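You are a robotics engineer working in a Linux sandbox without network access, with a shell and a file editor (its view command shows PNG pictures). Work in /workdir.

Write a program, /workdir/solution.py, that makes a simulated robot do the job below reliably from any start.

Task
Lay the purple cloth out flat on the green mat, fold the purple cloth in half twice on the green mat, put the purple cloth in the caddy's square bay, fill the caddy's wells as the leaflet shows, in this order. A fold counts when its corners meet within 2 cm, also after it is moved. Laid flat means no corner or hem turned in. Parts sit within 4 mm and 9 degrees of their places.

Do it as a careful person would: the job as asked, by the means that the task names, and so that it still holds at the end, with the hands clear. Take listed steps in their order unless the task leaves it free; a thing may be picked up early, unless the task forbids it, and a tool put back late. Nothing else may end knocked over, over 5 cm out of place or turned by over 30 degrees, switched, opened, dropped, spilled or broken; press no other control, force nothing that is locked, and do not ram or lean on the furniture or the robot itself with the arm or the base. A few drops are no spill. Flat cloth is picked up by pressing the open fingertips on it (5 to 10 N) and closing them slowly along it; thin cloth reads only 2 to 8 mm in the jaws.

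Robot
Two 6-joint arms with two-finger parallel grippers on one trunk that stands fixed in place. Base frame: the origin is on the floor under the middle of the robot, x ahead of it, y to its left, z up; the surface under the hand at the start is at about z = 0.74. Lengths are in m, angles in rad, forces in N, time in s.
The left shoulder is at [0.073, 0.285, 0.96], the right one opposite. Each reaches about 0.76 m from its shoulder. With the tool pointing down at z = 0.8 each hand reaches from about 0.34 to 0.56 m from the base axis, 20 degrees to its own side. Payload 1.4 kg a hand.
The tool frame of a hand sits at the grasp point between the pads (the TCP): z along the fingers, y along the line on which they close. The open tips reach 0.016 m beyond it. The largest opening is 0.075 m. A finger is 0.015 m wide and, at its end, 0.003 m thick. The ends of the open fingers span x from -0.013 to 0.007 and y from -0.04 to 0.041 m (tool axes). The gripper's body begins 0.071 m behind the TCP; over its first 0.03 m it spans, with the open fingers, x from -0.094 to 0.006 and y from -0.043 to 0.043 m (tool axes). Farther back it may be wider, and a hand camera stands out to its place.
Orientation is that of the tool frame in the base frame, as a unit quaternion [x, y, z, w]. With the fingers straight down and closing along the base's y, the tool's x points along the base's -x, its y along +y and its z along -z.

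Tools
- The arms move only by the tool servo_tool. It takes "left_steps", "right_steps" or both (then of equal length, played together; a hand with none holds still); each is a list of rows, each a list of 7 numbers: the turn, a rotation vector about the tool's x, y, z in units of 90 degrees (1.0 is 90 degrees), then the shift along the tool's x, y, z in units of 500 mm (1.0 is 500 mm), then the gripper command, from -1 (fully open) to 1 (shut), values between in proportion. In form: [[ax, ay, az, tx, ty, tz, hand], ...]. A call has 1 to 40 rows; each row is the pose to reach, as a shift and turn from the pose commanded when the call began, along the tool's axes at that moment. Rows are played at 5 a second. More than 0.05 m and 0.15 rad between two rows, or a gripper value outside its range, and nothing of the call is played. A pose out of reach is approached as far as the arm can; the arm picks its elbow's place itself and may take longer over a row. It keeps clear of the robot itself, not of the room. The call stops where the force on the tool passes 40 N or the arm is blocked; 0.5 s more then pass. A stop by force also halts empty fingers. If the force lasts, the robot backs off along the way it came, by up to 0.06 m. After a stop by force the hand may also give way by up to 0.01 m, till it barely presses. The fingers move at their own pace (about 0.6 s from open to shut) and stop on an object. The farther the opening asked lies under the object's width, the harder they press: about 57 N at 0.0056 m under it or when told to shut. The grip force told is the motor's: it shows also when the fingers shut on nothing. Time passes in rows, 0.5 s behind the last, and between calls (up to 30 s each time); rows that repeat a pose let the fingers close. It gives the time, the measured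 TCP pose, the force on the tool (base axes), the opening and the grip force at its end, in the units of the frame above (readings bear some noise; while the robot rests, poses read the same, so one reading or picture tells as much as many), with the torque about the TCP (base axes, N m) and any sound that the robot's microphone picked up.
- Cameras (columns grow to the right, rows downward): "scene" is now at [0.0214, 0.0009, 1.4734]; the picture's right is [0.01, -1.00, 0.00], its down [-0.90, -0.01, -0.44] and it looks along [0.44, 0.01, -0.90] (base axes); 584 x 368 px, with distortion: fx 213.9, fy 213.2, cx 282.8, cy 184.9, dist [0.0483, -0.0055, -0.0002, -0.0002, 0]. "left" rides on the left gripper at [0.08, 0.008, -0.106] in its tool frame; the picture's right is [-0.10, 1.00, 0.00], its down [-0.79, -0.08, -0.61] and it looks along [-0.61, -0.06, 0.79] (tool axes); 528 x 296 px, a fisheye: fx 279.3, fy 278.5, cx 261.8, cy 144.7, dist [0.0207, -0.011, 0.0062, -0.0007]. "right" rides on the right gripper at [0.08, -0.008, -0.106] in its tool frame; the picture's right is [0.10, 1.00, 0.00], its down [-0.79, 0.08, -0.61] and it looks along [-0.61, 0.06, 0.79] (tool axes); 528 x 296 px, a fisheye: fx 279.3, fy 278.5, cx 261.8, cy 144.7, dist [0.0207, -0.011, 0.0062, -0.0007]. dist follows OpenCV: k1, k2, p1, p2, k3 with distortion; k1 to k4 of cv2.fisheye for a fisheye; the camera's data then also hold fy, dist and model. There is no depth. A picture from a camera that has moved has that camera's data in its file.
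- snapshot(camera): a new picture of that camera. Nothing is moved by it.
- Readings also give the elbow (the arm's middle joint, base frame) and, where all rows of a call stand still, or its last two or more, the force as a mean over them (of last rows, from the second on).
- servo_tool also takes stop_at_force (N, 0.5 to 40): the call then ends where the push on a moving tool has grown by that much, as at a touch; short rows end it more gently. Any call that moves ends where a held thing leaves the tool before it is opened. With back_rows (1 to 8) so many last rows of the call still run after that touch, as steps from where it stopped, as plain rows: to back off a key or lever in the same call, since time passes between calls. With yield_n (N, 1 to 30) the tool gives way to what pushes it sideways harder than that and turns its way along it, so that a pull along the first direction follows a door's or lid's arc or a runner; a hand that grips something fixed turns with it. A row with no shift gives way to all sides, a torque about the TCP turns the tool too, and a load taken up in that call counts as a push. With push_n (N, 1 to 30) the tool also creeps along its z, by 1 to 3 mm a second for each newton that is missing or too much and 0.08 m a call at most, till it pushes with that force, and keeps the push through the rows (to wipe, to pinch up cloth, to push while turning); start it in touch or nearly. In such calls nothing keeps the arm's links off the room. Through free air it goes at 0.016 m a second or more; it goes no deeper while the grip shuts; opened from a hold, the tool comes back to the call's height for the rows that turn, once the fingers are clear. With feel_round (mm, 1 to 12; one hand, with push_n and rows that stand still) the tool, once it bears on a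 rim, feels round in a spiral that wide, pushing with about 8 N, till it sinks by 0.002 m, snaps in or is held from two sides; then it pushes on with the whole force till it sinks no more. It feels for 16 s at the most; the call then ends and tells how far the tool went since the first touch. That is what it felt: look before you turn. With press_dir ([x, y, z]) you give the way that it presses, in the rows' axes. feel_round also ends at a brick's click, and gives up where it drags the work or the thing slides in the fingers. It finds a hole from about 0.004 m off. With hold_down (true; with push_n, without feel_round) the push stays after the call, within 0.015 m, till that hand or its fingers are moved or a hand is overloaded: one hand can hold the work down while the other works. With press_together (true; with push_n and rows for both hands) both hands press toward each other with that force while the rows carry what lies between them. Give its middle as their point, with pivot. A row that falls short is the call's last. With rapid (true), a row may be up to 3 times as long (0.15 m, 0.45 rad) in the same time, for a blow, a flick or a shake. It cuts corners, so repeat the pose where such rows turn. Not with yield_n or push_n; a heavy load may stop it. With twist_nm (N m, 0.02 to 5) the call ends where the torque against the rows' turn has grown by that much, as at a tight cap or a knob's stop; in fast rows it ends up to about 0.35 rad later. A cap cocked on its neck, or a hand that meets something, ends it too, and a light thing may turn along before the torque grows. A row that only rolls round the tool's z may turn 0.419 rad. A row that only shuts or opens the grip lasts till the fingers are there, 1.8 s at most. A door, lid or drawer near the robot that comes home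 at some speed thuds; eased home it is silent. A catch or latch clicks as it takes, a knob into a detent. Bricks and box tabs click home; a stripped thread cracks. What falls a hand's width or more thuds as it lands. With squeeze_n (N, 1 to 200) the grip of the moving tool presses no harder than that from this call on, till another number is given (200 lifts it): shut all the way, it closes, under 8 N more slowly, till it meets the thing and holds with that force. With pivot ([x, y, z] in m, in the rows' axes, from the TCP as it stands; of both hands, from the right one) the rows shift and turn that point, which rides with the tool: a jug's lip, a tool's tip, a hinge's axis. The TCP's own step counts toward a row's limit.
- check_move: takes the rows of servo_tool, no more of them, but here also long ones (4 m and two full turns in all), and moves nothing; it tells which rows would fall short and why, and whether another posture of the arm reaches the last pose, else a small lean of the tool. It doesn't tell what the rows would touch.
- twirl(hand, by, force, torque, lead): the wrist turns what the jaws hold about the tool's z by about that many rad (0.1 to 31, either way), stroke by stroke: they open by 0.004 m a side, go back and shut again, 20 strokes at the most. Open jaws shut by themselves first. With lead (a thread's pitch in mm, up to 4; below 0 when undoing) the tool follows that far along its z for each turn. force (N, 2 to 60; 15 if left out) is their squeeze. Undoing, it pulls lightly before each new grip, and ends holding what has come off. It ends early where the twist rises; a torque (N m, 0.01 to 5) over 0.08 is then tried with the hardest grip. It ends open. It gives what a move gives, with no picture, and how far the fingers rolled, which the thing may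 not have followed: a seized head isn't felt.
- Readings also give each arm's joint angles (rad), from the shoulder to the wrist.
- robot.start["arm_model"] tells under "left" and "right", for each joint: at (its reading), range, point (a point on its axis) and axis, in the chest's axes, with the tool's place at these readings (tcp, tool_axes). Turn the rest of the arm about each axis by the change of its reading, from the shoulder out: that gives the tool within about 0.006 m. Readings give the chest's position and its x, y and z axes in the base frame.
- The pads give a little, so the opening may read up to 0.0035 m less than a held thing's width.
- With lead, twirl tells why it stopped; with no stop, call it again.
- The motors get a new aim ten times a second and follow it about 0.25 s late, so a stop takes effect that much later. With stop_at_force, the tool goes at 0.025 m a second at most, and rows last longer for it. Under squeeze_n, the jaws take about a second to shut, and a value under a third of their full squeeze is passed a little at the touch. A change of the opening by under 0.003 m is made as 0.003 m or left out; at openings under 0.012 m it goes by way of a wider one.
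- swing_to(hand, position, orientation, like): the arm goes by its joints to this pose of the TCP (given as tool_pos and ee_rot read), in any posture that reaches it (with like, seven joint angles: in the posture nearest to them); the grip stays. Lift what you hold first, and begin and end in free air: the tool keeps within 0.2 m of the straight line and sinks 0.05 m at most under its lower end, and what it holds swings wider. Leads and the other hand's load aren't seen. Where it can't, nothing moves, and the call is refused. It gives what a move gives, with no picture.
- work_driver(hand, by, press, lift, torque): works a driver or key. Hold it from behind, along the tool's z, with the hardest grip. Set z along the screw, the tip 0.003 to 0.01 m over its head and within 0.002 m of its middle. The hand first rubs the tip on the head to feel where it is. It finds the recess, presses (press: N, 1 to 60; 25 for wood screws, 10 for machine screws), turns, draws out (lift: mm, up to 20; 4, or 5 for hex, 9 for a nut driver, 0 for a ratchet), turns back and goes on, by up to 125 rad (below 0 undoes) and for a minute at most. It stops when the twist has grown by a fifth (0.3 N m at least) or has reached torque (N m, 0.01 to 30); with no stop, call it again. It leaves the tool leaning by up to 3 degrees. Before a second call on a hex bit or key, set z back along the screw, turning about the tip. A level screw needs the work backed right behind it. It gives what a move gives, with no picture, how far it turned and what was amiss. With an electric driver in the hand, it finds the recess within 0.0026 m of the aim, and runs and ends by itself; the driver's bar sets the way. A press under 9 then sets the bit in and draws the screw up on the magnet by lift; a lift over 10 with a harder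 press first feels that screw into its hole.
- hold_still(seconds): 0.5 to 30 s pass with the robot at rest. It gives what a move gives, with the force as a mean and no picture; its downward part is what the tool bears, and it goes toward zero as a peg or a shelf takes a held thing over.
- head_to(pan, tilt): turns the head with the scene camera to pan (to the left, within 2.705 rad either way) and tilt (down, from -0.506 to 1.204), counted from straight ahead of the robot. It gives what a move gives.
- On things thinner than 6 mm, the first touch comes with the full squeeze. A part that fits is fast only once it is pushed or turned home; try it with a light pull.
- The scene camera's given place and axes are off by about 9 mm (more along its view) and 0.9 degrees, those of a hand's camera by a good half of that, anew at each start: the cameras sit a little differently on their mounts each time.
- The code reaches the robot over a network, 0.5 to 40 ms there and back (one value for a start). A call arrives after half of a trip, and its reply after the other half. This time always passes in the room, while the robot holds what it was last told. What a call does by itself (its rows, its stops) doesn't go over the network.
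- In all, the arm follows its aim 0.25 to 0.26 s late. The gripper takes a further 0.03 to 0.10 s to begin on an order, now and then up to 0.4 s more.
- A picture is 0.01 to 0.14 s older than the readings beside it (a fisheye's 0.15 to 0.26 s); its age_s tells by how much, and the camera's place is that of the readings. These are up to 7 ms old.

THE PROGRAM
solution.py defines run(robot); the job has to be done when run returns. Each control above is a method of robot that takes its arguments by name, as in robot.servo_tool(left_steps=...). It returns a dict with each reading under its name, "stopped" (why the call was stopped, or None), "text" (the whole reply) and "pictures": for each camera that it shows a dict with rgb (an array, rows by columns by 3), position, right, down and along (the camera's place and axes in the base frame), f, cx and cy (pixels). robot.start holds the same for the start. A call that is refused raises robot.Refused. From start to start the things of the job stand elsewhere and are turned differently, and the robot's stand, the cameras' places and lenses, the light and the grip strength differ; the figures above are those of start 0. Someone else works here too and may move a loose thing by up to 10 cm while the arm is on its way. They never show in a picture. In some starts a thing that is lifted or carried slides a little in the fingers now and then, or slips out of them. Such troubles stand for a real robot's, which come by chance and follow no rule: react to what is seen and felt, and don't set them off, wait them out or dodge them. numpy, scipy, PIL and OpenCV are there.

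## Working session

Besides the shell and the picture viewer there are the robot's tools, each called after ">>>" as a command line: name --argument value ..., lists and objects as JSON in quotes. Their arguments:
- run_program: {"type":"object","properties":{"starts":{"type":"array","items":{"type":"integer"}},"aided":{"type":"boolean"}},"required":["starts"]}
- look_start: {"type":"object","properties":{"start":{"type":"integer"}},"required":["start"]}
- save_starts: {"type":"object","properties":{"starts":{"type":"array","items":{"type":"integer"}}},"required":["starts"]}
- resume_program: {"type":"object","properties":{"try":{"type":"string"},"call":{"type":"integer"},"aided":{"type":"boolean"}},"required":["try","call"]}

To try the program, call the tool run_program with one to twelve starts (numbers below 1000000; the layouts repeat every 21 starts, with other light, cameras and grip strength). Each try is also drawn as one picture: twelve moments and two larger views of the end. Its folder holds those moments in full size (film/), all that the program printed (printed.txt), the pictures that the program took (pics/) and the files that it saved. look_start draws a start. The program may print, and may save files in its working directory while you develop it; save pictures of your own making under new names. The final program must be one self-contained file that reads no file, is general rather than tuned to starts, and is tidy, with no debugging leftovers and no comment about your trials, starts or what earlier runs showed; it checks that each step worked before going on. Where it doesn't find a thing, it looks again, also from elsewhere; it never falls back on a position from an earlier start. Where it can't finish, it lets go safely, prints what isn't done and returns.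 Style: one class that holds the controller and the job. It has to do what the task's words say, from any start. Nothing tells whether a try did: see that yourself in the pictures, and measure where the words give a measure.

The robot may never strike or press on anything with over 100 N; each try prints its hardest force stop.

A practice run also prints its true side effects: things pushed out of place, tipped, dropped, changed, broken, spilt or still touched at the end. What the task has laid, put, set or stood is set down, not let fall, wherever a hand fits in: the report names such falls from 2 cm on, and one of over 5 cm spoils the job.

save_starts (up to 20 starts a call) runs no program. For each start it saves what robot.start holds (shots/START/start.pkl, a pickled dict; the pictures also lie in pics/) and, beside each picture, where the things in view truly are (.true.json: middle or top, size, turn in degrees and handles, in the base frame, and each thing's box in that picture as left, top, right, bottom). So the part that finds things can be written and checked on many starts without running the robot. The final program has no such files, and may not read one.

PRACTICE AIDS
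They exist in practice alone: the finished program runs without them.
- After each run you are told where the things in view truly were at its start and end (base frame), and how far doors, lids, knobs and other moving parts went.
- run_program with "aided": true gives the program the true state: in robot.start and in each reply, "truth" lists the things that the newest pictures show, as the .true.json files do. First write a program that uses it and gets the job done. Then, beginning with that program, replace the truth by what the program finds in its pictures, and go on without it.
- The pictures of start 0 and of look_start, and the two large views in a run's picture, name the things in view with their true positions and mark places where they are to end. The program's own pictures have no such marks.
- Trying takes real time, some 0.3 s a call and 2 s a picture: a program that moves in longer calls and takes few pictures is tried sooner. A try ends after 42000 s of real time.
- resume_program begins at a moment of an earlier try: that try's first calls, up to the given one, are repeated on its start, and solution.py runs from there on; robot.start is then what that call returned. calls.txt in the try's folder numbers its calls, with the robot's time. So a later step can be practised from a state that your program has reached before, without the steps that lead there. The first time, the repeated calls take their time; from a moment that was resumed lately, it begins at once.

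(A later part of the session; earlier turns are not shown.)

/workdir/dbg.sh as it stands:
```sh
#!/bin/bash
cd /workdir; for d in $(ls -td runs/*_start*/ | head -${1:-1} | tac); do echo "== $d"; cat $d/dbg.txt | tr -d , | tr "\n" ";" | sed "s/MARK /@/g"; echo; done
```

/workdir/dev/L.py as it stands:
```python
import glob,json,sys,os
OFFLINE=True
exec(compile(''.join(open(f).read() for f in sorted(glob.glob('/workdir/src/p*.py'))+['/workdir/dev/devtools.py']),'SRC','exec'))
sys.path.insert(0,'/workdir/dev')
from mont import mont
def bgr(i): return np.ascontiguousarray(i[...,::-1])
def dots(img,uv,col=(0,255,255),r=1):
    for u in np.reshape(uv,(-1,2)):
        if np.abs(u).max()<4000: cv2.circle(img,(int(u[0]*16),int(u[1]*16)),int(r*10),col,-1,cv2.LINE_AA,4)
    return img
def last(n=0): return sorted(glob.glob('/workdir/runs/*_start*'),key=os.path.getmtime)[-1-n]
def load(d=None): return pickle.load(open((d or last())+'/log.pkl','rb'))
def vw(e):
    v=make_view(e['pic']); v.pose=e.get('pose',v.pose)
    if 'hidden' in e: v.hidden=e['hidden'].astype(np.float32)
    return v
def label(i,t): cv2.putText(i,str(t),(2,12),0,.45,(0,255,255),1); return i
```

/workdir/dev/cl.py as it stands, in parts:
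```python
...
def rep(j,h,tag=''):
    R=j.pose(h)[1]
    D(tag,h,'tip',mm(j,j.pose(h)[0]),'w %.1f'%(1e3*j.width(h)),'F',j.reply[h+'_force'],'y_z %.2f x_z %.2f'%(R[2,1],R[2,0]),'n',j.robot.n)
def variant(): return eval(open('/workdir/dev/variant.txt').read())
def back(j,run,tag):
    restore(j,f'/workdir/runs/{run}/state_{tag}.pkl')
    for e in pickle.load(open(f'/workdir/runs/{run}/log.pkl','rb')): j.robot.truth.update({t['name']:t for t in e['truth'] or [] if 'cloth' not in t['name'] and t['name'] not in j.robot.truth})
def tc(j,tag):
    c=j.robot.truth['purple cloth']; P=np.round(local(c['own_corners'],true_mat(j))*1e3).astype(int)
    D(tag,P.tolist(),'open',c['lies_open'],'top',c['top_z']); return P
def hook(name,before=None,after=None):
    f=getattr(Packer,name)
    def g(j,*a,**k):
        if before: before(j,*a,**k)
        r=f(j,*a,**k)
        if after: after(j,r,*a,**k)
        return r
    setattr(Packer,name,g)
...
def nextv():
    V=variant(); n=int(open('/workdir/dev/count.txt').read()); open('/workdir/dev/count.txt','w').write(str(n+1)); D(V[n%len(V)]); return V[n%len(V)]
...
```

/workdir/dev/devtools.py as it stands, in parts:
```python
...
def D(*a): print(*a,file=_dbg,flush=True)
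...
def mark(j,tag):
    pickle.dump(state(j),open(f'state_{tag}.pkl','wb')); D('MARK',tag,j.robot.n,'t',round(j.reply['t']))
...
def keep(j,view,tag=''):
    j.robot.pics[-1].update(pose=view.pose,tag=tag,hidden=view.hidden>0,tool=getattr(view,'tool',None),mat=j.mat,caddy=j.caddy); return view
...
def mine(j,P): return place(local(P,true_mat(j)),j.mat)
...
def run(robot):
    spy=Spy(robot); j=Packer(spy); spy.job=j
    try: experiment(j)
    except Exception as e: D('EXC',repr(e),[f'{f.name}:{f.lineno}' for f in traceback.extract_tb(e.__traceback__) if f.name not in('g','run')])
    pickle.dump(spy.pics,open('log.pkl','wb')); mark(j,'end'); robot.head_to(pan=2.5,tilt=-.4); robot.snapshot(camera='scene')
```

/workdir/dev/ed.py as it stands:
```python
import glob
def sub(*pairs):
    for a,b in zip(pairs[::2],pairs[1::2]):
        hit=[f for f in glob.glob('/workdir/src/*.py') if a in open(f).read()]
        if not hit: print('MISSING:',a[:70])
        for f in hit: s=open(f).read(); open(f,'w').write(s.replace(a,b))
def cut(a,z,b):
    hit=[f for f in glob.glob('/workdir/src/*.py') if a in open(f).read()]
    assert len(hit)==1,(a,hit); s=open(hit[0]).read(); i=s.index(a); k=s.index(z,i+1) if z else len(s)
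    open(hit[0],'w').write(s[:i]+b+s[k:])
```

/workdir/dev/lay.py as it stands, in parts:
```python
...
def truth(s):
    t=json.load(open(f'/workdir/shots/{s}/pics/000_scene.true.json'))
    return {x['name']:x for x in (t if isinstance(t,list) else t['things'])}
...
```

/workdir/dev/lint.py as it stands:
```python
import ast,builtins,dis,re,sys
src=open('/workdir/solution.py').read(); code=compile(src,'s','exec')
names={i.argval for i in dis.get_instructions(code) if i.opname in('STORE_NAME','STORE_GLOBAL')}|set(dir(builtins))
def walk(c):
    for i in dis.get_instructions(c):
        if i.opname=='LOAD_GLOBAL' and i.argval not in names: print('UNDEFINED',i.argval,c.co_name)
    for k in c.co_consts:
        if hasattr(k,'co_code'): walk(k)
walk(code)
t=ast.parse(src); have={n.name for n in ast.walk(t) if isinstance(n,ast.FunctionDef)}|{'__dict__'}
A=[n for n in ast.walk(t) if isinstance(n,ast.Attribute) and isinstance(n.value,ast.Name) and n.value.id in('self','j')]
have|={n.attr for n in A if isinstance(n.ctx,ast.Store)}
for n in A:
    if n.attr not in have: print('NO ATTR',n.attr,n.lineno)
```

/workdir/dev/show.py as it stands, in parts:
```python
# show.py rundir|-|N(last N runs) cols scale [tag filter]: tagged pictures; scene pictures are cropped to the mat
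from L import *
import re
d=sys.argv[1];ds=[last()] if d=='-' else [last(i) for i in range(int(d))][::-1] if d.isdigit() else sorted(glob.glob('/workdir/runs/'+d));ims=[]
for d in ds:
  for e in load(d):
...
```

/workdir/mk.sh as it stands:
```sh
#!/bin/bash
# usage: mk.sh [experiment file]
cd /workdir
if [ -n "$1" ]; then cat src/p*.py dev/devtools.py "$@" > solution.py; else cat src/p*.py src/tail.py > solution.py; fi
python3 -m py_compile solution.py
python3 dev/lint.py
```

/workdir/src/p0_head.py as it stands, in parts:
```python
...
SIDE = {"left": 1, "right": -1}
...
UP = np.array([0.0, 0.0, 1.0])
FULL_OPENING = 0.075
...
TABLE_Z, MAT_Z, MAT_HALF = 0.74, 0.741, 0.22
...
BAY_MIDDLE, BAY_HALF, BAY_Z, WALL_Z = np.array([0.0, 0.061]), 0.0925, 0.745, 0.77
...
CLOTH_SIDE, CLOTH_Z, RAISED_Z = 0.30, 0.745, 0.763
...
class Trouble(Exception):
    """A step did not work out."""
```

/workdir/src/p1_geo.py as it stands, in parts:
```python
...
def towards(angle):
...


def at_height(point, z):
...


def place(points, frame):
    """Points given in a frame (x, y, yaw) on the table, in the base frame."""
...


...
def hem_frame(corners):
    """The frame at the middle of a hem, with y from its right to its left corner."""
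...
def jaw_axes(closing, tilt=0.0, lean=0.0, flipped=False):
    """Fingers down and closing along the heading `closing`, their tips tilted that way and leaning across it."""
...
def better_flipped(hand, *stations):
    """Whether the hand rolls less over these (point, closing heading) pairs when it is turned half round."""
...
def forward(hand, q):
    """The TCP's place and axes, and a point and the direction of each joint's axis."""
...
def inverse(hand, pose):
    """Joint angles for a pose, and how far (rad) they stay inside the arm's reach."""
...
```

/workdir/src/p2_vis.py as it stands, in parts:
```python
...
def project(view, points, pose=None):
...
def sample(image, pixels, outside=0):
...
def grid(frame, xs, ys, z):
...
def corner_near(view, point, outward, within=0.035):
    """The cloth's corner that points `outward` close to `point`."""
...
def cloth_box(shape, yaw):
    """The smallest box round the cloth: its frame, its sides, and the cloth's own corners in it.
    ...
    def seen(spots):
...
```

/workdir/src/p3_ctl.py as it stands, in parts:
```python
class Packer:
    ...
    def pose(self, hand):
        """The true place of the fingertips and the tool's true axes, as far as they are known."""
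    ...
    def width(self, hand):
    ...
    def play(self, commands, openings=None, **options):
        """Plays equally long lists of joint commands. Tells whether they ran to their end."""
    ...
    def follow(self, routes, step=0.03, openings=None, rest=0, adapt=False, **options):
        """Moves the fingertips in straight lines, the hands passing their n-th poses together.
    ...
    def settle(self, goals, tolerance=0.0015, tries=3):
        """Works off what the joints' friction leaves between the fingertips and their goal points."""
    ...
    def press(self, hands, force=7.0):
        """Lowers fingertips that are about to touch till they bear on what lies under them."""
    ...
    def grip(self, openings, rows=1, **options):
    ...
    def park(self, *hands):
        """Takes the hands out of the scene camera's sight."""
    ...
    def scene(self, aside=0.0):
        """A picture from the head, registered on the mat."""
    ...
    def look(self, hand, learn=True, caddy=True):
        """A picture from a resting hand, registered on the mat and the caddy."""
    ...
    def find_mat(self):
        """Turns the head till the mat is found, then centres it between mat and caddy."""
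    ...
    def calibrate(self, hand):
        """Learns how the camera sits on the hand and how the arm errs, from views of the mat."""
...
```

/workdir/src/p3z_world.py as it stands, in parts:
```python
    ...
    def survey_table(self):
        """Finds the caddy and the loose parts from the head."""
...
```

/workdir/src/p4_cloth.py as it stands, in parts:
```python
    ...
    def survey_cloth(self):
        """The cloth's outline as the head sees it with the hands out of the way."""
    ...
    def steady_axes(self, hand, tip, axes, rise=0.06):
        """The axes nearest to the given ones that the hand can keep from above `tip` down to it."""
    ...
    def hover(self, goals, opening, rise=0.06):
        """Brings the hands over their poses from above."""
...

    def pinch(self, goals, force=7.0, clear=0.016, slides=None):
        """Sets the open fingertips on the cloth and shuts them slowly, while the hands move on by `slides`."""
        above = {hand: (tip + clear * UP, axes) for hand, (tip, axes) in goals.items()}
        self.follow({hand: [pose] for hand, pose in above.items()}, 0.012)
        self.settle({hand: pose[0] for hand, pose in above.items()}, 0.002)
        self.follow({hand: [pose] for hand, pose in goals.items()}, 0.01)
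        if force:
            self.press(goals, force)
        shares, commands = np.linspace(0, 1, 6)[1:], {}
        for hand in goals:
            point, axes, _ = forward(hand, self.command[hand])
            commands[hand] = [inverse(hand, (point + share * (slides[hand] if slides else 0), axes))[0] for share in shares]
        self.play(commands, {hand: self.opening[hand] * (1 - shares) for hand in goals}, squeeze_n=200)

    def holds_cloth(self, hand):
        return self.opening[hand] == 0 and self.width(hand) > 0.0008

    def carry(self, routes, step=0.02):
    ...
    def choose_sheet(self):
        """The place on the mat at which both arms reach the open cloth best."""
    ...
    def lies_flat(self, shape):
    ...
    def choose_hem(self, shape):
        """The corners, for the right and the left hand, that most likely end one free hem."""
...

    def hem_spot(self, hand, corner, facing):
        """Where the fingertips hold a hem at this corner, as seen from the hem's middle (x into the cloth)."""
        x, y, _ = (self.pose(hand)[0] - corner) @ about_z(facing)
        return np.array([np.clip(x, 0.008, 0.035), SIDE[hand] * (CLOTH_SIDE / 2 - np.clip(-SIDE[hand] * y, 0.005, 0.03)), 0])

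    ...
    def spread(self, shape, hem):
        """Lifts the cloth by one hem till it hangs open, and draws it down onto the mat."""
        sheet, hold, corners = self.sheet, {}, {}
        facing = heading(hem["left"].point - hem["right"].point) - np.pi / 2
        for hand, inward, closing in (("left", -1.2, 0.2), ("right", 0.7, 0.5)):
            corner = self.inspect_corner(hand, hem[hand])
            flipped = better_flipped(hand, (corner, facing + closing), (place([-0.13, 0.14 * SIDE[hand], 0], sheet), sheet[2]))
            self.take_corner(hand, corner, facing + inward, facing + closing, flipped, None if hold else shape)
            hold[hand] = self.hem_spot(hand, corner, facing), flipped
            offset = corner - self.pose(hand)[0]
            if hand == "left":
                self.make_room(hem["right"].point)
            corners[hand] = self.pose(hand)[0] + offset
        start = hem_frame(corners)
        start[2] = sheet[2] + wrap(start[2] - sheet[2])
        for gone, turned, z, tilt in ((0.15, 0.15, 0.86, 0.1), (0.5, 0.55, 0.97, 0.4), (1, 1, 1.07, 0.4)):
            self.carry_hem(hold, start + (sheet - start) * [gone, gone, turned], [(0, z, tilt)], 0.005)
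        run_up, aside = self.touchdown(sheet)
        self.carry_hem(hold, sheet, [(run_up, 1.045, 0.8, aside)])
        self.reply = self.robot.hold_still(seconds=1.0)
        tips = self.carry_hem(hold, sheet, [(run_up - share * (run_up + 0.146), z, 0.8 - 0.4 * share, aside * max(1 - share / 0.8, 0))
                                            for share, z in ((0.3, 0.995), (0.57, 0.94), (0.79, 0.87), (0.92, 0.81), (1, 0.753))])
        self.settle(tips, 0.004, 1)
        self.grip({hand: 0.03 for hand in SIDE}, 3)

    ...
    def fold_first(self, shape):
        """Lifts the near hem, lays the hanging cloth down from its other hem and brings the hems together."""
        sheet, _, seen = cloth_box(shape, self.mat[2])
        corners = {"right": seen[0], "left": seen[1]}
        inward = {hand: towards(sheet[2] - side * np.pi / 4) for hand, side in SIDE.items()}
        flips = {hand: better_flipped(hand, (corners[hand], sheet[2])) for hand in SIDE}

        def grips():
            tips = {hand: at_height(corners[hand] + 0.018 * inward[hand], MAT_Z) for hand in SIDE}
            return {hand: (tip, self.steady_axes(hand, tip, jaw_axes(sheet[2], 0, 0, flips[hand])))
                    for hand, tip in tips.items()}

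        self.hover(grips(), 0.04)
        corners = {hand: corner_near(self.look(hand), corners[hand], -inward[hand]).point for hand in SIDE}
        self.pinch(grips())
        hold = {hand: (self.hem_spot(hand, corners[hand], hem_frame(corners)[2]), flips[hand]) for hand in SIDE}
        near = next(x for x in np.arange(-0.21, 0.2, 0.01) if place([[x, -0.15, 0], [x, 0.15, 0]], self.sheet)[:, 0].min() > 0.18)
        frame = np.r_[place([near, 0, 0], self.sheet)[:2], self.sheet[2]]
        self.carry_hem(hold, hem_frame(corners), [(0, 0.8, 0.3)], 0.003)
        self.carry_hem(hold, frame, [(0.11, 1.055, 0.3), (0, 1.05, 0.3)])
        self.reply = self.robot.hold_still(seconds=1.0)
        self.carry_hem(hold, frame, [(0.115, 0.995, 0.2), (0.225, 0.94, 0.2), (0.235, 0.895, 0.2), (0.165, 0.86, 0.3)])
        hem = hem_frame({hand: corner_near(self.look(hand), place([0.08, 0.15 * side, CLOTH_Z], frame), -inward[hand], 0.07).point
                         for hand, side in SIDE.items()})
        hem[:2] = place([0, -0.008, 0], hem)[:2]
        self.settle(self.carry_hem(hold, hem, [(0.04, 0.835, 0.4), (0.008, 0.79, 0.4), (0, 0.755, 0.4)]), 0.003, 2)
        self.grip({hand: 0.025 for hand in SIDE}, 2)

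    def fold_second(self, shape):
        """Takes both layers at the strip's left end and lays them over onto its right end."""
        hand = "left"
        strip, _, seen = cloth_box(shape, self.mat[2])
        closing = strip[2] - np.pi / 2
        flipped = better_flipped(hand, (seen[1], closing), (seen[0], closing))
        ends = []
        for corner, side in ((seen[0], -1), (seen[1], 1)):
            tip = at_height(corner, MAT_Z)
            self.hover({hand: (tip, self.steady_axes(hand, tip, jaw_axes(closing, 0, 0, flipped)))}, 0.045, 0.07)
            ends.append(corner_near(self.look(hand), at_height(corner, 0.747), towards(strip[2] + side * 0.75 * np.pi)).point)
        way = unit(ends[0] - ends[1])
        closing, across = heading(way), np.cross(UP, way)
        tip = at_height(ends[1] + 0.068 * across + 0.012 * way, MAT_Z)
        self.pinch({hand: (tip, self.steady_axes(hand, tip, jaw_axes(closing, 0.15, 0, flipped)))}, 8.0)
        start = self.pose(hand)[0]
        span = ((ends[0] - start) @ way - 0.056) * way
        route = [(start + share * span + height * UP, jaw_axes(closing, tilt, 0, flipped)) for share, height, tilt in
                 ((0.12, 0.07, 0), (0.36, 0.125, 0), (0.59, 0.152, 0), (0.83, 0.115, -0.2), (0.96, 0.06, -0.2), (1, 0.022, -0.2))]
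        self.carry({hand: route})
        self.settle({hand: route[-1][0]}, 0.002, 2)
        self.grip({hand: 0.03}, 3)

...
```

```bash
cd /workdir; cat > dev/e30.py <<'E'
def experiment(j):
    back(j,nextv(),'fold2'); h='right'
    for tilt,force,wend in [(.5,3,.026),(.65,3,.02),(.4,5,.03),(.5,3,.026),(.65,3,.02)]:
        c=j.sheet[2]+np.pi/4; X=towards(c); j.scene(); T=mine(j,j.robot.truth['purple cloth']['own_corners']); e=at_height(T.mean(0)+X*((T-T.mean(0))@X).min(),MAT_Z)
        D('depths',((T-e)@X*1e3).round())
        F=better_flipped(h,(e,c)); R=j.steady_axes(h,e+.05*X,jaw_axes(c,tilt,0,F)); y=R[:,1]*np.sign(R[:,1]@X); w=.075
        G=(e-.007*X+y*w/2,R)
        if j.pose(h)[0][2]>.9: j.hover({h:G},w)
        j.follow({h:[(G[0]+.05*UP,R)]},openings={h:w}); j.look(h)
        j.follow({h:[(G[0]+.012*UP,R)]},.012); j.settle({h:G[0]+.012*UP},.002); j.follow({h:[G]},.01); j.press([h],force); rep(j,h,'down')
        p,A,_=forward(h,j.command[h]); W=np.linspace(w,wend,11)[1:]; K=(w-W)/(w-wend); inner=.052+.007
        j.play({h:[inverse(h,(p+k*(inner-wend*(y@X))*X-(w-x)/2*y,A))[0] for k,x in zip(K,W)]},{h:W},squeeze_n=200); rep(j,h,'mid')
        p,A,_=forward(h,j.command[h]); K=np.array([.25,.5,.75,1,1,1])
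        j.play({h:[inverse(h,(p+k*wend/2*y*[1,1,.5],A))[0] for k in K]},{h:wend*(1-K)}); rep(j,h,'shut')
        P=j.pose(h)[0]; j.follow({h:[(P+.02*X+.08*UP,R)]},adapt=True); keep(j,j.look(h,False),'X'); T=mine(j,j.robot.truth['purple cloth']['own_corners'])
        D(tilt,'w %.1f'%(1e3*j.width(h)),((T-j.pose(h)[0])@j.pose(h)[1]*1e3).round().astype(int).tolist(),'\n')
        j.follow({h:[(at_height(P,.757),R)]},adapt=True); j.grip({h:.035},3); j.follow({h:[(at_height(P-.04*X,.79),R)]},adapt=True); keep(j,j.look(h,False),'X')
E
echo "['036_start3','036_start11']" > dev/variant.txt; echo 0 > dev/count.txt; ./mk.sh dev/cl.py dev/e30.py
```

```text
(no output)
```

>>> resume_program --try "036_start3" --call 129 --aided true

```text
start 3: the program ran to its end; ended at 316 s after 98 calls; force stops 0; side effects: none; picture: runs/041_start3/film.png
truly, at the start (base frame, m): purple cloth middle [0.547, 0.027, 0.749], its own corners [[0.631, -0.041, 0.762], [0.375, 0.091, 0.766], [0.43, 0.075, 0.748], [0.718, 0.041, 0.743]], 43% lying open; green mat top [0.633, 0.309, 0.741], turned -97.0 degrees; caddy's square bay top [0.605, -0.17, 0.745], turned -97.0 degrees; wax tin middle [0.457, -0.186, 0.76], turned -97.0 degrees; chrome paste tin middle [0.376, -0.358, 0.76], turned -109.0 degrees; alloy polish bottle middle [0.419, -0.284, 0.782], turned -168.0 degrees; touch-up paint bottle middle [0.451, -0.083, 0.77], turned -45.0 degrees; visor spray bottle middle [0.367, -0.117, 0.785], turned 2.0 degrees; saddle soap bottle middle [0.354, -0.186, 0.78], turned 33.0 degrees; spoke brush middle [0.329, -0.271, 0.777], turned 82.0 degrees; caddy middle [0.598, -0.231, 0.755], turned -97.0 degrees
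truly, at the end (base frame, m): purple cloth middle [0.521, 0.175, 0.754], its own corners [[0.448, 0.096, 0.743], [0.45, 0.096, 0.753], [0.471, 0.106, 0.764], [0.462, 0.118, 0.745]], 28% lying open; green mat top [0.633, 0.309, 0.741], turned -97.0 degrees
```

>>> resume_program --try "036_start11" --call 130 --aided true

```text
start 11: the program ran to its end; ended at 321 s after 97 calls; force stops 1, the hardest at 40 N; side effects: none; picture: runs/042_start11/film.png
truly, at the start (base frame, m): purple cloth middle [0.531, -0.209, 0.749], its own corners [[0.628, -0.255, 0.762], [0.349, -0.187, 0.766], [0.405, -0.189, 0.748], [0.693, -0.155, 0.743]], 43% lying open; green mat top [0.549, 0.085, 0.741], turned -83.0 degrees; caddy's square bay top [0.633, -0.387, 0.745], turned -83.0 degrees; wax tin middle [0.412, -0.489, 0.76], turned 68.0 degrees; chrome paste tin middle [0.462, -0.358, 0.76], turned -9.0 degrees; alloy polish bottle middle [0.499, -0.573, 0.782], turned 27.0 degrees; touch-up paint bottle middle [0.444, -0.639, 0.77], turned 32.0 degrees; visor spray bottle middle [0.435, -0.583, 0.785], turned -165.0 degrees; saddle soap bottle middle [0.396, -0.343, 0.78], turned -105.0 degrees; spoke brush middle [0.495, -0.501, 0.777], turned 171.0 degrees
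truly, at the end (base frame, m): purple cloth middle [0.486, 0.042, 0.754], its own corners [[0.419, -0.045, 0.747], [0.456, -0.05, 0.747], [0.463, -0.035, 0.762], [0.427, -0.036, 0.75]], 29% lying open; green mat top [0.549, 0.085, 0.741], turned -83.0 degrees; chrome paste tin middle [0.462, -0.358, 0.76], turned -9.0 degrees; alloy polish bottle middle [0.499, -0.573, 0.782], turned 27.0 degrees; saddle soap bottle middle [0.396, -0.343, 0.78], turned -105.0 degrees; spoke brush middle [0.495, -0.501, 0.777], turned 171.0 degrees; orange t-shirt middle [0.361, 0.454, 0.778], its own corners (two of the hem, then the upper outer ends) [[0.289, 0.446, 0.741], [0.358, 0.467, 0.741], [0.426, 0.366, 0.741], [0.302, 0.531, 0.741]], the middle of its top edge [0.441, 0.453, 0.747], 19% lying open
```

```bash
cd /workdir; ./dbg.sh 2 | sed 's/;;/\n/g; s/y_z [-0-9.]* x_z [-0-9.]* n [0-9]*//g; s/right tip//g'; cd dev; python3 show.py 2 5 .6 X
```

```text
== runs/041_start3/
036_start3;depths [ 8. -0. 22. 17.];down  [-141 -205 759] w 74.9 F [-2.0 -1.9 5.1] ;mid  [-133 -196 748] w 24.8 F [-3.9 -3.6 3.4] ;shut  [-125 -185 751] w 8.6 F [-4.2 -3.7 4.2] ;0.5 w 8.6 [[-2 3 -10] [2 3 -14] [5 -2 -12] [-8 3 0]] 
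depths [ 0.  6. 22. 17.];down  [-144 -208 763] w 74.9 F [-1.4 -2.0 4.0] ;mid  [-132 -192 748] w 19.1 F [-5.1 -3.6 4.5] ;shut  [-126 -184 751] w 8.3 F [-3.7 -2.9 3.4] ;0.65 w 8.3 [[-4 4 -4] [3 2 -27] [3 -2 -13] [-6 3 0]] 
depths [-0.  1. 18. 17.];down  [-140 -203 755] w 74.9 F [-3.5 -2.1 5.0] ;mid  [-146 -213 745] w 30.6 F [-8.9 -7.0 9.6] ;shut  [-126 -193 749] w 7.6 F [-7.1 -6.7 6.3] ;0.4 w 7.6 [[-2 3 -6] [4 3 -12] [6 0 -14] [-6 60 44]] 
depths [-0.  0. 19. 25.];down  [-142 -211 758] w 74.5 F [-1.6 -1.0 3.9] ;mid  [-135 -202 748] w 24.8 F [-5.0 -4.2 3.6] ;shut  [-125 -192 752] w 8.6 F [-4.7 -4.3 4.5] ;0.5 w 8.6 [[1 4 0] [6 3 -33] [10 -2 -18] [-7 3 1]] 
depths [-0.  3. 25. 25.];down  [-145 -218 763] w 74.9 F [-2.1 -1.3 6.3] ;mid  [-134 -203 748] w 18.7 F [-2.6 -4.5 3.5] ;shut  [-126 -195 753] w 8.3 F [-3.1 -3.1 2.9] ;0.65 w 8.3 [[-2 4 -1] [3 3 -30] [7 -1 -10] [-9 4 -1]] 
@end 96 t 313;
== runs/042_start11/
036_start11;depths [ 0.  1. 26. 11.];down  [-110 -103 758] w 74.5 F [-1.7 -2.3 5.0] ;mid  [-105 -97 746] w 23.8 F [-4.6 -3.9 7.2] ;shut  [-95 -86 749] w 7.8 F [-3.5 -3.4 5.3] ;0.5 w 7.8 [[16 -4 -12] [-16 -3 -8] [-11 3 -10] [12 -1 -6]] 
depths [ 0. 10. 28. 11.];down  [-115 -103 763] w 74.8 F [-3.2 -3.6 7.4] ;mid  [-105 -92 747] w 20.5 F [-3.2 -3.2 5.2] ;shut  [-97 -83 750] w 6.7 F [-3.2 -1.1 3.5] ;0.65 w 6.5 [[15 -3 -11] [-17 -2 -6] [-13 2 -8] [8 -2 -8]] 
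depths [-0. 19. 36. 14.];down  [-115 -104 755] w 74.8 F [-2.0 -1.9 6.9] ;mid  [-111 -100 746] w 28.6 F [-5.2 -5.0 9.0] ;shut  [-98 -88 749] w 4.1 F [-3.9 -3.9 5.5] ;0.4 w 4.1 [[13 2 -24] [-13 -1 -2] [-12 5 0] [13 -75 46]] 
depths [-0. 41. 46. 15.];down  [-116 -112 758] w 74.8 F [-1.0 0.2 4.3] ;mid  [-115 -108 747] w 24.6 F [-4.3 -4.5 8.0] ;shut  [-104 -96 745] w 3.5 F [-3.0 -2.2 2.6] ;0.5 w 3.5 [[13 -1 -7] [-20 -1 -3] [-11 13 5] [17 -69 40]] 
depths [ 0. 26. 36. 11.];down  [-117 -107 763] w 74.8 F [-2.9 -2.2 6.5] ;  ! 86 servo_tool stopped in row 9 (right hand): the force on the tool passed its limit at 40 N (the readings are from after the stop); the commanded pose is now the measured one [];mid  [-113 -103 749] w 24.0 F [0.9 0.2 0.2] ;shut  [-108 -98 754] w 3.5 F [-0.6 -1.2 0.5] ;0.65 w 3.5 [[9 0 -4] [-19 -5 0] [-14 12 5] [13 -77 39]] 
@end 95 t 318;
```

View /workdir/view/a.png

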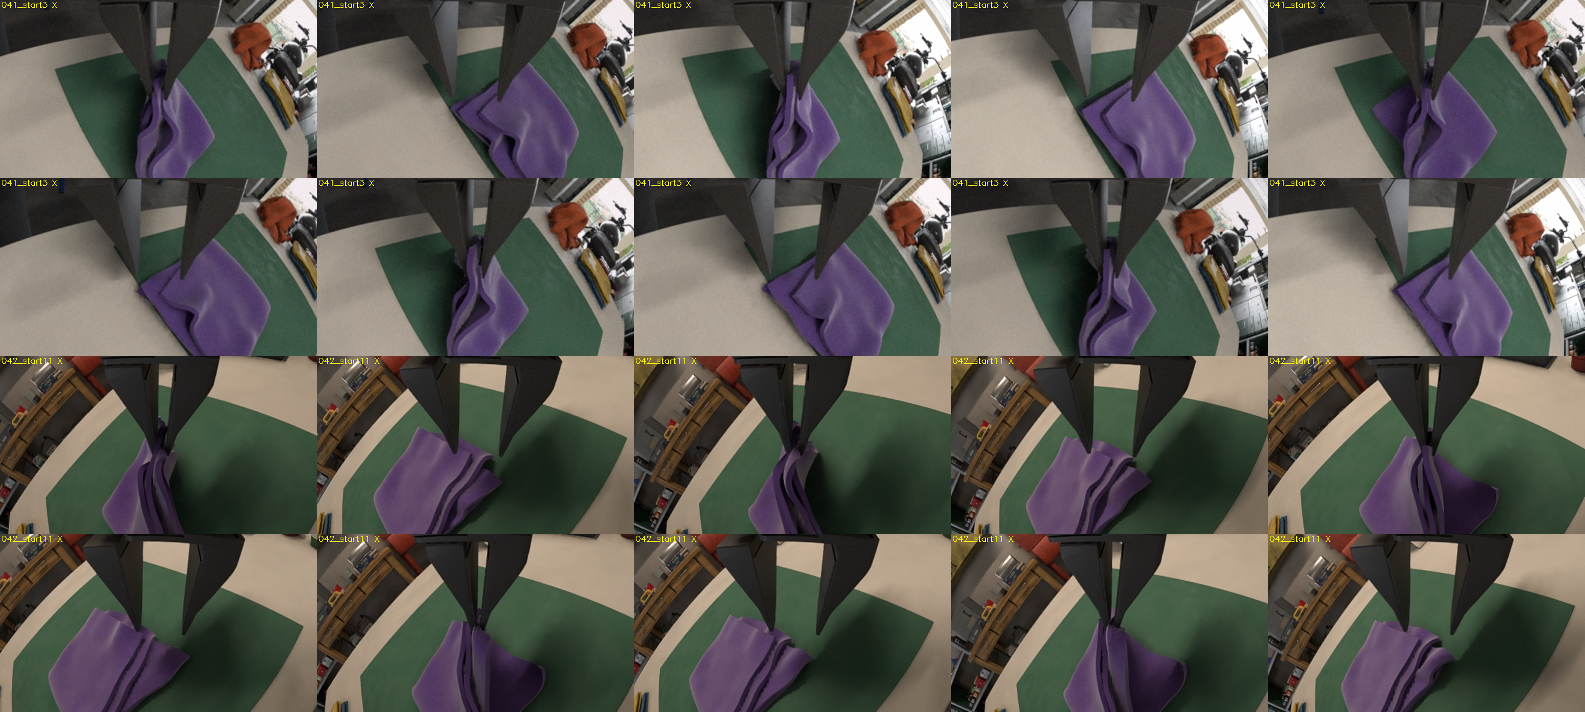

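```bash
cd /workdir; cat > /tmp/x.py <<'E'
import sys; sys.path.insert(0,'/workdir/dev')
from ed import *
sub('clear=0.016, slides=None):','clear=0.016):',', while the hands move on by `slides`','')
cut('        shares, commands = np.linspace(0, 1, 6)[1:], {}','    def holds_cloth','''        self.grip({hand: 0.0 for hand in goals}, 4, squeeze_n=200)

    def left_behind(self, hand, edge, closing, depth):
        """Whether a layer of the cloth still lies on the mat between `edge` and this depth."""
        view = self.look(hand)
        pixels = project(view, grid((*edge[:2], closing), np.linspace(depth / 2, depth, 8), np.linspace(-0.008, 0.008, 5), CLOTH_Z))
        return (sample(view.purple, pixels) * (1 - sample(view.hidden, pixels, 1))).mean() > 0.4

''')
sub('''    def hem_spot(self, hand, corner, facing):
        """Where the fingertips hold a hem at this corner, as seen from the hem's middle (x into the cloth)."""''',
'''    def hem_spot(self, hand, corner, facing, drawn_in=0.0):
        """Where the fingertips hold a hem at this corner, as seen from the hem's middle (x into the cloth)."""''',
'np.clip(x, 0.008, 0.035)','np.clip(x + drawn_in, 0.008, 0.035)',
'hem_frame(corners)[2]), flips[hand])','hem_frame(corners)[2], 0.016), flips[hand])',
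'''tips = {hand: at_height(corners[hand] + 0.018 * inward[hand], MAT_Z) for hand in SIDE}''',
'''tips = {hand: place([0.005, -0.013 * side, MAT_Z], (*corners[hand][:2], sheet[2])) for hand, side in SIDE.items()}''',
'self.hover(grips(), 0.04)','self.hover(grips(), 0.034)',
'hold[hand] = self.hem_spot(hand, corner, facing), flipped','hold[hand] = self.hem_spot(hand, corner, facing, drawn_in), flipped',
'for hand, inward, closing in (("left", -1.2, 0.2), ("right", 0.7, 0.5)):','for hand, inward, closing, drawn_in in (("left", -1.2, 0.2, 0.024), ("right", 0.7, 0.5, -0.01)):')
cut('        tip = at_height(ends[1] + 0.068',None,'''        edge = at_height(ends[1] + 0.068 * across, MAT_Z)
        tip = edge + 0.012 * way
        self.pinch({hand: (tip + 0.002 * UP, self.steady_axes(hand, tip, jaw_axes(closing, 0.15, 0, flipped)))}, 8.0)
        start = self.pose(hand)[0]
        span = ((ends[0] - start) @ way - 0.056) * way
        route = [(start + share * span + height * UP, jaw_axes(closing, tilt, 0, flipped)) for share, height, tilt in
                 ((0, 0.008, 0.15), (0.12, 0.07, 0), (0.36, 0.125, 0), (0.59, 0.152, 0),
                  (0.83, 0.115, -0.2), (0.96, 0.06, -0.2), (1, 0.022, -0.2))]
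        self.lift_layers(hand, route[:3], edge, closing, 0.024)
        self.carry({hand: route[3:]})
        self.settle({hand: route[-1][0]}, 0.002, 2)
        self.grip({hand: 0.03}, 3)

    def lift_layers(self, hand, route, edge, closing, depth):
        """Lifts the pinched layers along `route`, and lays them back if one of them stays on the mat."""
        self.carry({hand: route[1:]})
        if self.left_behind(hand, edge, closing, depth):
            self.carry({hand: route[-2:0:-1] + [(route[0][0] - 0.01 * towards(closing), route[0][1])]})
            self.grip({hand: 0.03}, 3)
            raise Trouble("the fingers missed a layer of the cloth")

    def gather(self, hand, corner, way, axes):
        """Slides one fingertip along the mat under all layers at a corner, and shuts the other on them."""
        jaw = axes[:, 1] * np.sign(axes[:, 1] @ way)
        self.touch_down({hand: (at_height(corner, MAT_Z) - 0.007 * way + FULL_OPENING / 2 * jaw, axes)}, 3.0, 0.012)
        glide = (0.059 - 0.026 * jaw @ way) * way - (FULL_OPENING - 0.026) / 2 * jaw
        for shift, opening, rows in ((glide, 0.026, 10), (0.013 * jaw * [1, 1, 0.5], 0.0, 4)):
            point, axes, _ = forward(hand, self.command[hand])
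            shares = np.linspace(0, 1, rows + 1)[1:]
            self.play({hand: [inverse(hand, (point + share * shift, axes))[0] for share in shares]},
                      {hand: opening + (1 - shares) * (self.opening[hand] - opening)}, squeeze_n=200)

    def stow(self, shape):
        """Takes the folded cloth by its four corners together and draws it down into the bay."""
        hand, (stack, _, seen) = "right", cloth_box(shape, self.mat[2])
        closing, bay = stack[2] + np.pi / 4, np.r_[place(at_height(BAY_MIDDLE, 0), self.caddy)[:2], self.caddy[2] + np.pi / 4]
        way, end = towards(closing), place([-0.068, 0, 0.762], bay)
        flipped = better_flipped(hand, (seen[0], closing), (end, bay[2]))
        axes = self.steady_axes(hand, seen[0] + 0.05 * way, jaw_axes(closing, 0.5, 0, flipped))
        self.hover({hand: (seen[0] + 0.026 * way, axes)}, FULL_OPENING, 0.07)
        corner = corner_near(self.look(hand), at_height(seen[0], 0.75), -way).point
        self.gather(hand, corner, way, axes)
        tip, upright = self.pose(hand)[0], jaw_axes(closing, 0.2, 0, flipped)
        self.lift_layers(hand, [(tip + 0.008 * UP, axes), (tip + 0.035 * way + 0.09 * UP, axes)], corner, closing, 0.055)
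        self.carry({hand: [(tip + 0.1 * way + 0.22 * UP, upright), (place([0.02, -0.28, 0.975], self.mat), upright),
                           (place([0.08, 0, 0.965], bay), jaw_axes(bay[2], 0.2, 0, flipped))]})
        self.look(hand)
        self.carry({hand: [(place([x, 0, z], bay), jaw_axes(bay[2], tilt, 0, flipped)) for x, z, tilt in
                           ((0.08, 0.925, 0.2), (0.015, 0.885, 0.3), (-0.045, 0.825, 0.4), (-0.068, 0.762, 0.4))]}, 0.015)
        self.settle({hand: end}, 0.003, 1)
        self.grip({hand: 0.035}, 3)
''')
cut('    def pinch(','        above = {','''    def touch_down(self, goals, force, clear):
        """Lines the fingertips up `clear` over their poses, and sets them down with this force."""
''')
sub('''            self.press(goals, force)
''','''            self.press(goals, force)

    def pinch(self, goals, force=7.0, clear=0.016):
        """Sets the open fingertips on the cloth and shuts them slowly."""
        self.touch_down(goals, force, clear)
''')
E
python3 /tmp/x.py; sed -i '/^hook(.pinch/d' dev/cl.py; cat > dev/e25.py <<'E'
hook('grip',before=lambda j,o,*a,**k: [(len(o)==1 and keep(j,j.look(h,False),'Xheld'),D('w%.1f'%(1e3*j.width(h)))) for h in o if o[h]>0])
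def experiment(j):
    j.park(); j.find_mat()
    for h in SIDE: j.calibrate(h); j.park(h)
    j.survey_table(); j.sheet=j.choose_sheet()
    s=j.survey_cloth(); mark(j,'cal'); j.spread(s,j.choose_hem(s))
    s=j.survey_cloth(); keep(j,s.view,'Xlaid'); tc(j,'laid %d'%j.lies_flat(s)); mark(j,'laid')
    j.fold_first(s); s=j.survey_cloth(); keep(j,s.view,'Xf1'); tc(j,'fold1'); mark(j,'fold1')
    j.fold_second(s); s=j.survey_cloth(); keep(j,s.view,'Xf2'); tc(j,'fold2'); mark(j,'fold2')
    j.stow(s); s=j.survey_cloth(); keep(j,s.view,'Xst'); tc(j,'stow')
E
sed -i "s/mark(j,'end'); robot.head_to(pan=2.5,tilt=-.4); robot.snapshot(camera='scene')/mark(j,'end'); robot.head_to(pan=2.5,tilt=-.4); [robot.snapshot(camera=c) for c in('scene','left','right')]/" dev/devtools.py; ./mk.sh dev/cl.py dev/e25.py
```

```text
(no output)
```

>>> run_program --starts '[11,19,3,0,8,13]' --aided true

```text
start 11: the program ran to its end; ended at 263 s after 157 calls; force stops 0; side effects: none; picture: runs/043_start11/film.png
truly, at the start (base frame, m): purple cloth middle [0.531, -0.209, 0.749], its own corners [[0.628, -0.255, 0.762], [0.349, -0.187, 0.766], [0.405, -0.189, 0.748], [0.693, -0.155, 0.743]], 43% lying open; green mat top [0.549, 0.085, 0.741], turned -83.0 degrees; caddy's square bay top [0.633, -0.387, 0.745], turned -83.0 degrees; wax tin middle [0.412, -0.489, 0.76], turned 68.0 degrees; chrome paste tin middle [0.462, -0.358, 0.76], turned -9.0 degrees; alloy polish bottle middle [0.499, -0.573, 0.782], turned 27.0 degrees; touch-up paint bottle middle [0.444, -0.639, 0.77], turned 32.0 degrees; visor spray bottle middle [0.435, -0.583, 0.785], turned -165.0 degrees; saddle soap bottle middle [0.396, -0.343, 0.78], turned -105.0 degrees; spoke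 brush middle [0.495, -0.501, 0.777], turned 171.0 degrees
truly, at the end (base frame, m): purple cloth middle [0.63, -0.387, 0.761], its own corners [[0.537, -0.43, 0.781], [0.562, -0.461, 0.755], [0.572, -0.437, 0.777], [0.551, -0.438, 0.748]], 26% lying open; caddy's square bay top [0.633, -0.387, 0.745], turned -83.0 degrees; wax tin middle [0.412, -0.489, 0.76], turned 68.0 degrees; chrome paste tin middle [0.462, -0.358, 0.76], turned -9.0 degrees; alloy polish bottle middle [0.499, -0.573, 0.782], turned 27.0 degrees; touch-up paint bottle middle [0.444, -0.639, 0.77], turned 32.0 degrees; visor spray bottle middle [0.435, -0.583, 0.785], turned -165.0 degrees; saddle soap bottle middle [0.396, -0.343, 0.78], turned -105.0 degrees; spoke brush middle [0.495, -0.501, 0.777], turned 171.0 degrees; orange t-shirt middle [0.361, 0.454, 0.778], its own corners (two of the hem, then the upper outer ends) [[0.289, 0.446, 0.741], [0.358, 0.467, 0.741], [0.426, 0.366, 0.741], [0.302, 0.531, 0.741]], the middle of its top edge [0.441, 0.453, 0.747], 19% lying open

start 19: the program ran to its end; ended at 154 s after 98 calls; force stops 0; side effects: pk cloth is still touched; picture: runs/043_start19/film.png
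truly, at the start (base frame, m): purple cloth middle [0.477, 0.059, 0.749], its own corners [[0.584, 0.065, 0.762], [0.306, -0.009, 0.766], [0.357, 0.016, 0.748], [0.594, 0.184, 0.743]], 43% lying open; green mat top [0.352, 0.326, 0.741], turned -55.0 degrees; caddy's square bay top [0.651, -0.049, 0.745], turned -55.0 degrees; wax tin middle [0.549, -0.165, 0.76], turned -64.0 degrees; chrome paste tin middle [0.569, -0.356, 0.76], turned 127.0 degrees; alloy polish bottle middle [0.506, -0.255, 0.782], turned -2.0 degrees; touch-up paint bottle middle [0.423, -0.13, 0.77], turned 67.0 degrees; visor spray bottle middle [0.578, -0.227, 0.785], turned 84.0 degrees; saddle soap bottle middle [0.474, -0.201, 0.78], turned 53.0 degrees; spoke brush middle [0.474, -0.079, 0.777], turned 132.0 degrees
truly, at the end (base frame, m): purple cloth middle [0.393, 0.318, 0.748], its own corners [[0.326, 0.137, 0.793], [0.197, 0.389, 0.747], [0.474, 0.506, 0.744], [0.569, 0.223, 0.744]], 95% lying open; green mat top [0.352, 0.326, 0.741], turned -55.0 degrees; orange t-shirt middle [0.011, 0.561, 0.778], its own corners (two of the hem, then the upper outer ends) [[-0.048, 0.518, 0.741], [0.002, 0.57, 0.741], [0.11, 0.514, 0.741], [-0.077, 0.6, 0.741]], the middle of its top edge [0.082, 0.598, 0.747], 19% lying open; folded yellow t-shirt middle [0.196, 0.702, 0.771], turned -54.0 degrees; folded blue t-shirt middle [0.209, 0.702, 0.75], turned -56.0 degrees

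start 3: the program ran to its end; ended at 284 s after 163 calls; force stops 0; side effects: none; picture: runs/043_start3/film.png
truly, at the start (base frame, m): purple cloth middle [0.547, 0.027, 0.749], its own corners [[0.631, -0.041, 0.762], [0.375, 0.091, 0.766], [0.43, 0.075, 0.748], [0.718, 0.041, 0.743]], 43% lying open; green mat top [0.633, 0.309, 0.741], turned -97.0 degrees; caddy's square bay top [0.605, -0.17, 0.745], turned -97.0 degrees; wax tin middle [0.457, -0.186, 0.76], turned -97.0 degrees; chrome paste tin middle [0.376, -0.358, 0.76], turned -109.0 degrees; alloy polish bottle middle [0.419, -0.284, 0.782], turned -168.0 degrees; touch-up paint bottle middle [0.451, -0.083, 0.77], turned -45.0 degrees; visor spray bottle middle [0.367, -0.117, 0.785], turned 2.0 degrees; saddle soap bottle middle [0.354, -0.186, 0.78], turned 33.0 degrees; spoke brush middle [0.329, -0.271, 0.777], turned 82.0 degrees; caddy middle [0.598, -0.231, 0.755], turned -97.0 degrees
truly, at the end (base frame, m): chrome paste tin middle [0.376, -0.358, 0.76], turned -109.0 degrees; alloy polish bottle middle [0.419, -0.284, 0.782], turned -168.0 degrees; spoke brush middle [0.329, -0.271, 0.777], turned 82.0 degrees

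start 0: the program ran to its end; ended at 265 s after 155 calls; force stops 0; side effects: none; picture: runs/043_start0/film.png
truly, at the start (base frame, m): purple cloth middle [0.394, -0.103, 0.749], its own corners [[0.497, -0.137, 0.762], [0.211, -0.103, 0.766], [0.267, -0.099, 0.748], [0.549, -0.03, 0.743]], 43% lying open; green mat top [0.376, 0.191, 0.741], turned -77.0 degrees; caddy's square bay top [0.517, -0.268, 0.745], turned -77.0 degrees; wax tin middle [0.316, -0.39, 0.76], turned 96.0 degrees; chrome paste tin middle [0.383, -0.455, 0.76], turned -109.0 degrees; alloy polish bottle middle [0.378, -0.337, 0.782], turned -143.0 degrees; touch-up paint bottle middle [0.245, -0.412, 0.77], turned -130.0 degrees; visor spray bottle middle [0.303, -0.475, 0.785], turned 6.0 degrees; saddle soap bottle middle [0.279, -0.329, 0.78], turned 141.0 degrees; spoke brush middle [0.241, -0.201, 0.777], turned -31.0 degrees; caddy middle [0.531, -0.327, 0.755], turned -77.0 degrees
truly, at the end (base frame, m): purple cloth middle [0.517, -0.272, 0.758], its own corners [[0.467, -0.363, 0.753], [0.47, -0.362, 0.759], [0.466, -0.351, 0.767], [0.468, -0.355, 0.748]], 27% lying open; wax tin middle [0.316, -0.39, 0.76], turned 96.0 degrees; chrome paste tin middle [0.383, -0.455, 0.76], turned -109.0 degrees; alloy polish bottle middle [0.378, -0.337, 0.782], turned -143.0 degrees; touch-up paint bottle middle [0.245, -0.412, 0.77], turned -130.0 degrees; visor spray bottle middle [0.303, -0.475, 0.785], turned 6.0 degrees; saddle soap bottle middle [0.279, -0.329, 0.78], turned 141.0 degrees; orange t-shirt middle [0.146, 0.535, 0.778], its own corners (two of the hem, then the upper outer ends) [[0.075, 0.517, 0.741], [0.141, 0.547, 0.741], [0.22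, 0.455, 0.741], [0.078, 0.604, 0.741]], the middle of its top edge [0.225, 0.543, 0.747], 19% lying open; folded yellow t-shirt middle [0.369, 0.599, 0.771], turned -75.0 degrees; folded blue t-shirt middle [0.382, 0.594, 0.75], turned -78.0 degrees

start 8: the program ran to its end; ended at 295 s after 162 calls; force stops 0; side effects: none; picture: runs/043_start8/film.png
truly, at the start (base frame, m): purple cloth middle [0.429, 0.107, 0.749], its own corners [[0.517, 0.046, 0.762], [0.253, 0.159, 0.766], [0.308, 0.148, 0.748], [0.598, 0.133, 0.743]], 43% lying open; green mat top [0.495, 0.394, 0.741], turned -93.0 degrees; caddy's square bay top [0.5, -0.085, 0.745], turned -93.0 degrees; wax tin middle [0.306, -0.125, 0.76], turned 164.0 degrees; chrome paste tin middle [0.352, -0.001, 0.76], turned 111.0 degrees; alloy polish bottle middle [0.244, -0.031, 0.782], turned 36.0 degrees; touch-up paint bottle middle [0.243, -0.194, 0.77], turned -21.0 degrees; visor spray bottle middle [0.348, -0.193, 0.785], turned 21.0 degrees; saddle soap bottle middle [0.261, -0.256, 0.78], turned -136.0 degrees; spoke brush middle [0.338, -0.313, 0.777], turned -81.0 degrees; caddy middle [0.496, -0.146, 0.755], turned -93.0 degrees
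truly, at the end (base frame, m): green mat top [0.495, 0.394, 0.741], turned -93.0 degrees; saddle soap bottle middle [0.261, -0.256, 0.78], turned -136.0 degrees; spoke brush middle [0.338, -0.313, 0.777], turned -81.0 degrees; orange t-shirt middle [0.373, 0.789, 0.778], its own corners (two of the hem, then the upper outer ends) [[0.299, 0.793, 0.741], [0.371, 0.803, 0.741], [0.421, 0.692, 0.741], [0.327, 0.875, 0.741]], the middle of its top edge [0.451, 0.775, 0.747], 19% lying open

start 13: the program ran to its end; ended at 280 s after 160 calls; force stops 0; side effects: none; picture: runs/043_start13/film.png
truly, at the start (base frame, m): purple cloth middle [0.466, -0.227, 0.749], its own corners [[0.565, -0.271, 0.762], [0.284, -0.21, 0.766], [0.341, -0.21, 0.748], [0.628, -0.17, 0.744]], 42% lying open; green mat top [0.499, 0.062, 0.741], turned -82.0 degrees; caddy's square bay top [0.593, -0.408, 0.745], turned -82.0 degrees; wax tin middle [0.367, -0.499, 0.76], turned 136.0 degrees; chrome paste tin middle [0.439, -0.627, 0.76], turned 69.0 degrees; alloy polish bottle middle [0.345, -0.366, 0.782], turned -81.0 degrees; touch-up paint bottle middle [0.451, -0.516, 0.77], turned -21.0 degrees; visor spray bottle middle [0.41, -0.563, 0.785], turned -87.0 degrees; saddle soap bottle middle [0.43, -0.404, 0.78], turned 171.0 degrees; spoke brush middle [0.334, -0.569, 0.777], turned 102.0 degrees
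truly, at the end (base frame, m): purple cloth middle [0.598, -0.406, 0.761], its own corners [[0.518, -0.474, 0.755], [0.527, -0.47, 0.768], [0.536, -0.458, 0.773], [0.519, -0.469, 0.748]], 26% lying open; caddy's square bay top [0.593, -0.408, 0.745], turned -82.0 degrees; wax tin middle [0.367, -0.499, 0.76], turned 136.0 degrees; chrome paste tin middle [0.439, -0.627, 0.76], turned 69.0 degrees; alloy polish bottle middle [0.345, -0.366, 0.782], turned -81.0 degrees; touch-up paint bottle middle [0.451, -0.516, 0.77], turned -21.0 degrees; visor spray bottle middle [0.41, -0.563, 0.785], turned -87.0 degrees; saddle soap bottle middle [0.43, -0.404, 0.78], turned 171.0 degrees; spoke brush middle [0.334, -0.569, 0.777], turned 102.0 degrees; orange t-shirt middle [0.303, 0.427, 0.778], its own corners (two of the hem, then the upper outer ends) [[0.231, 0.416, 0.741], [0.299, 0.44, 0.741], [0.369, 0.34, 0.741], [0.242, 0.503, 0.741]], the middle of its top edge [0.383, 0.427, 0.747], 19% lying open
```

```bash
cd /workdir; ./dbg.sh 6; cd dev; python3 show.py '043*' 4 .6 Xl Xf Xs
```

```text
== runs/043_start19/
@cal 39 t 63;w3.2;w2.6;laid 1 [[-152 -133 744] [-80 151 747] [203 78 744] [133 -215 744]] open 0.98 top 0.752;@laid 77 t 129;EXC Trouble('the cloth slipped out of the fingers') ['experiment:1430' 'fold_first:1283' 'carry_hem:1227' 'carry:1100'];@end 94 t 151;
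== runs/043_start11/
@cal 40 t 62;w3.5;w2.4;laid 1 [[-174 -99 744] [-162 201 746] [125 206 744] [125 -95 744]] open 1.0 top 0.758;@laid 74 t 130;w3.8;w2.4;fold1 [[-137 -91 752] [-147 198 753] [-143 209 745] [-137 -90 746]] open 0.51 top 0.774;@fold1 103 t 183;w4.6;fold2 [[-143 -85 751] [-124 -105 755] [-111 -77 774] [-137 -89 746]] open 0.28 top 0.783;@fold2 130 t 221;w7.0;stow [[-70 -510 781] [-49 -544 755] [-36 -521 777] [-57 -520 748]] open 0.26 top 0.785;@end 153 t 260;
== runs/043_start0/
@cal 39 t 62;w4.0;w2.6;laid 1 [[-102 -170 745] [-118 117 745] [175 144 744] [196 -156 744]] open 0.98 top 0.751;@laid 74 t 130;w2.3;w2.3;fold1 [[-83 -196 750] [-116 96 753] [-112 109 745] [-94 -189 745]] open 0.54 top 0.759;@fold1 103 t 190;w4.0;fold2 [[-85 -192 750] [-87 -195 756] [-87 -180 763] [-95 -189 745]] open 0.28 top 0.782;@fold2 128 t 226;w7.6;stow [[-41 -560 753] [-38 -560 759] [-39 -548 767] [-38 -552 748]] open 0.27 top 0.775;@end 151 t 262;
== runs/043_start3/
@cal 39 t 61;w2.9;w2.2;laid 1 [[-195 -198 748] [-206 93 747] [92 105 744] [106 -197 744]] open 0.99 top 0.748;@laid 73 t 127;w2.5;w2.5;fold1 [[-173 -206 750] [-196 85 753] [-197 96 745] [-186 -204 745]] open 0.55 top 0.759;@fold1 104 t 189;w5.0;fold2 [[-179 -197 750] [-183 -188 755] [-190 -170 763] [-186 -204 745]] open 0.29 top 0.784;@fold2 135 t 236;w6.8;stow [[-43 -532 764] [-35 -526 768] [79 -296 753] [-37 -532 757]] open 0.33 top 0.8;@end 159 t 281;
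== runs/043_start8/
@cal 39 t 62;w4.3;w1.8;laid 1 [[-179 -187 744] [-188 101 747] [108 122 744] [121 -179 744]] open 0.99 top 0.75;@laid 76 t 141;  ! 91 servo_tool stopped in row 3 (left hand): the held thing left the tool; the commanded pose is now the measured one [];w2.0;w2.4;fold1 [[-164 -211 756] [-185 84 756] [-192 98 747] [-189 -201 745]] open 0.56 top 0.761;@fold1 108 t 201;w4.1;fold2 [[-177 -189 750] [-186 -206 749] [-196 -186 758] [-188 -200 746]] open 0.29 top 0.782;@fold2 134 t 248;w7.1;stow [[-43 -534 748] [-50 -551 748] [-58 -530 754] [-55 -488 751]] open 0.3 top 0.796;@end 158 t 292;
== runs/043_start13/
@cal 40 t 64;w2.7;w2.4;laid 0 [[-159 -92 744] [-141 206 746] [140 212 744] [144 -89 744]] open 1.0 top 0.76;@laid 78 t 133;w3.9;w2.3;fold1 [[-159 -67 754] [-136 226 751] [-126 238 744] [-165 -59 746]] open 0.53 top 0.761;@fold1 105 t 185;  ! 120 servo_tool stopped in row 3 (left hand): the held thing left the tool; the commanded pose is now the measured one [];w4.1;fold2 [[-164 -66 749] [-159 -60 762] [-149 -47 767] [-165 -59 744]] open 0.28 top 0.789;@fold2 133 t 238;w7.8;stow [[-53 -534 755] [-44 -531 768] [-33 -520 773] [-52 -529 748]] open 0.26 top 0.786;@end 156 t 277;
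```

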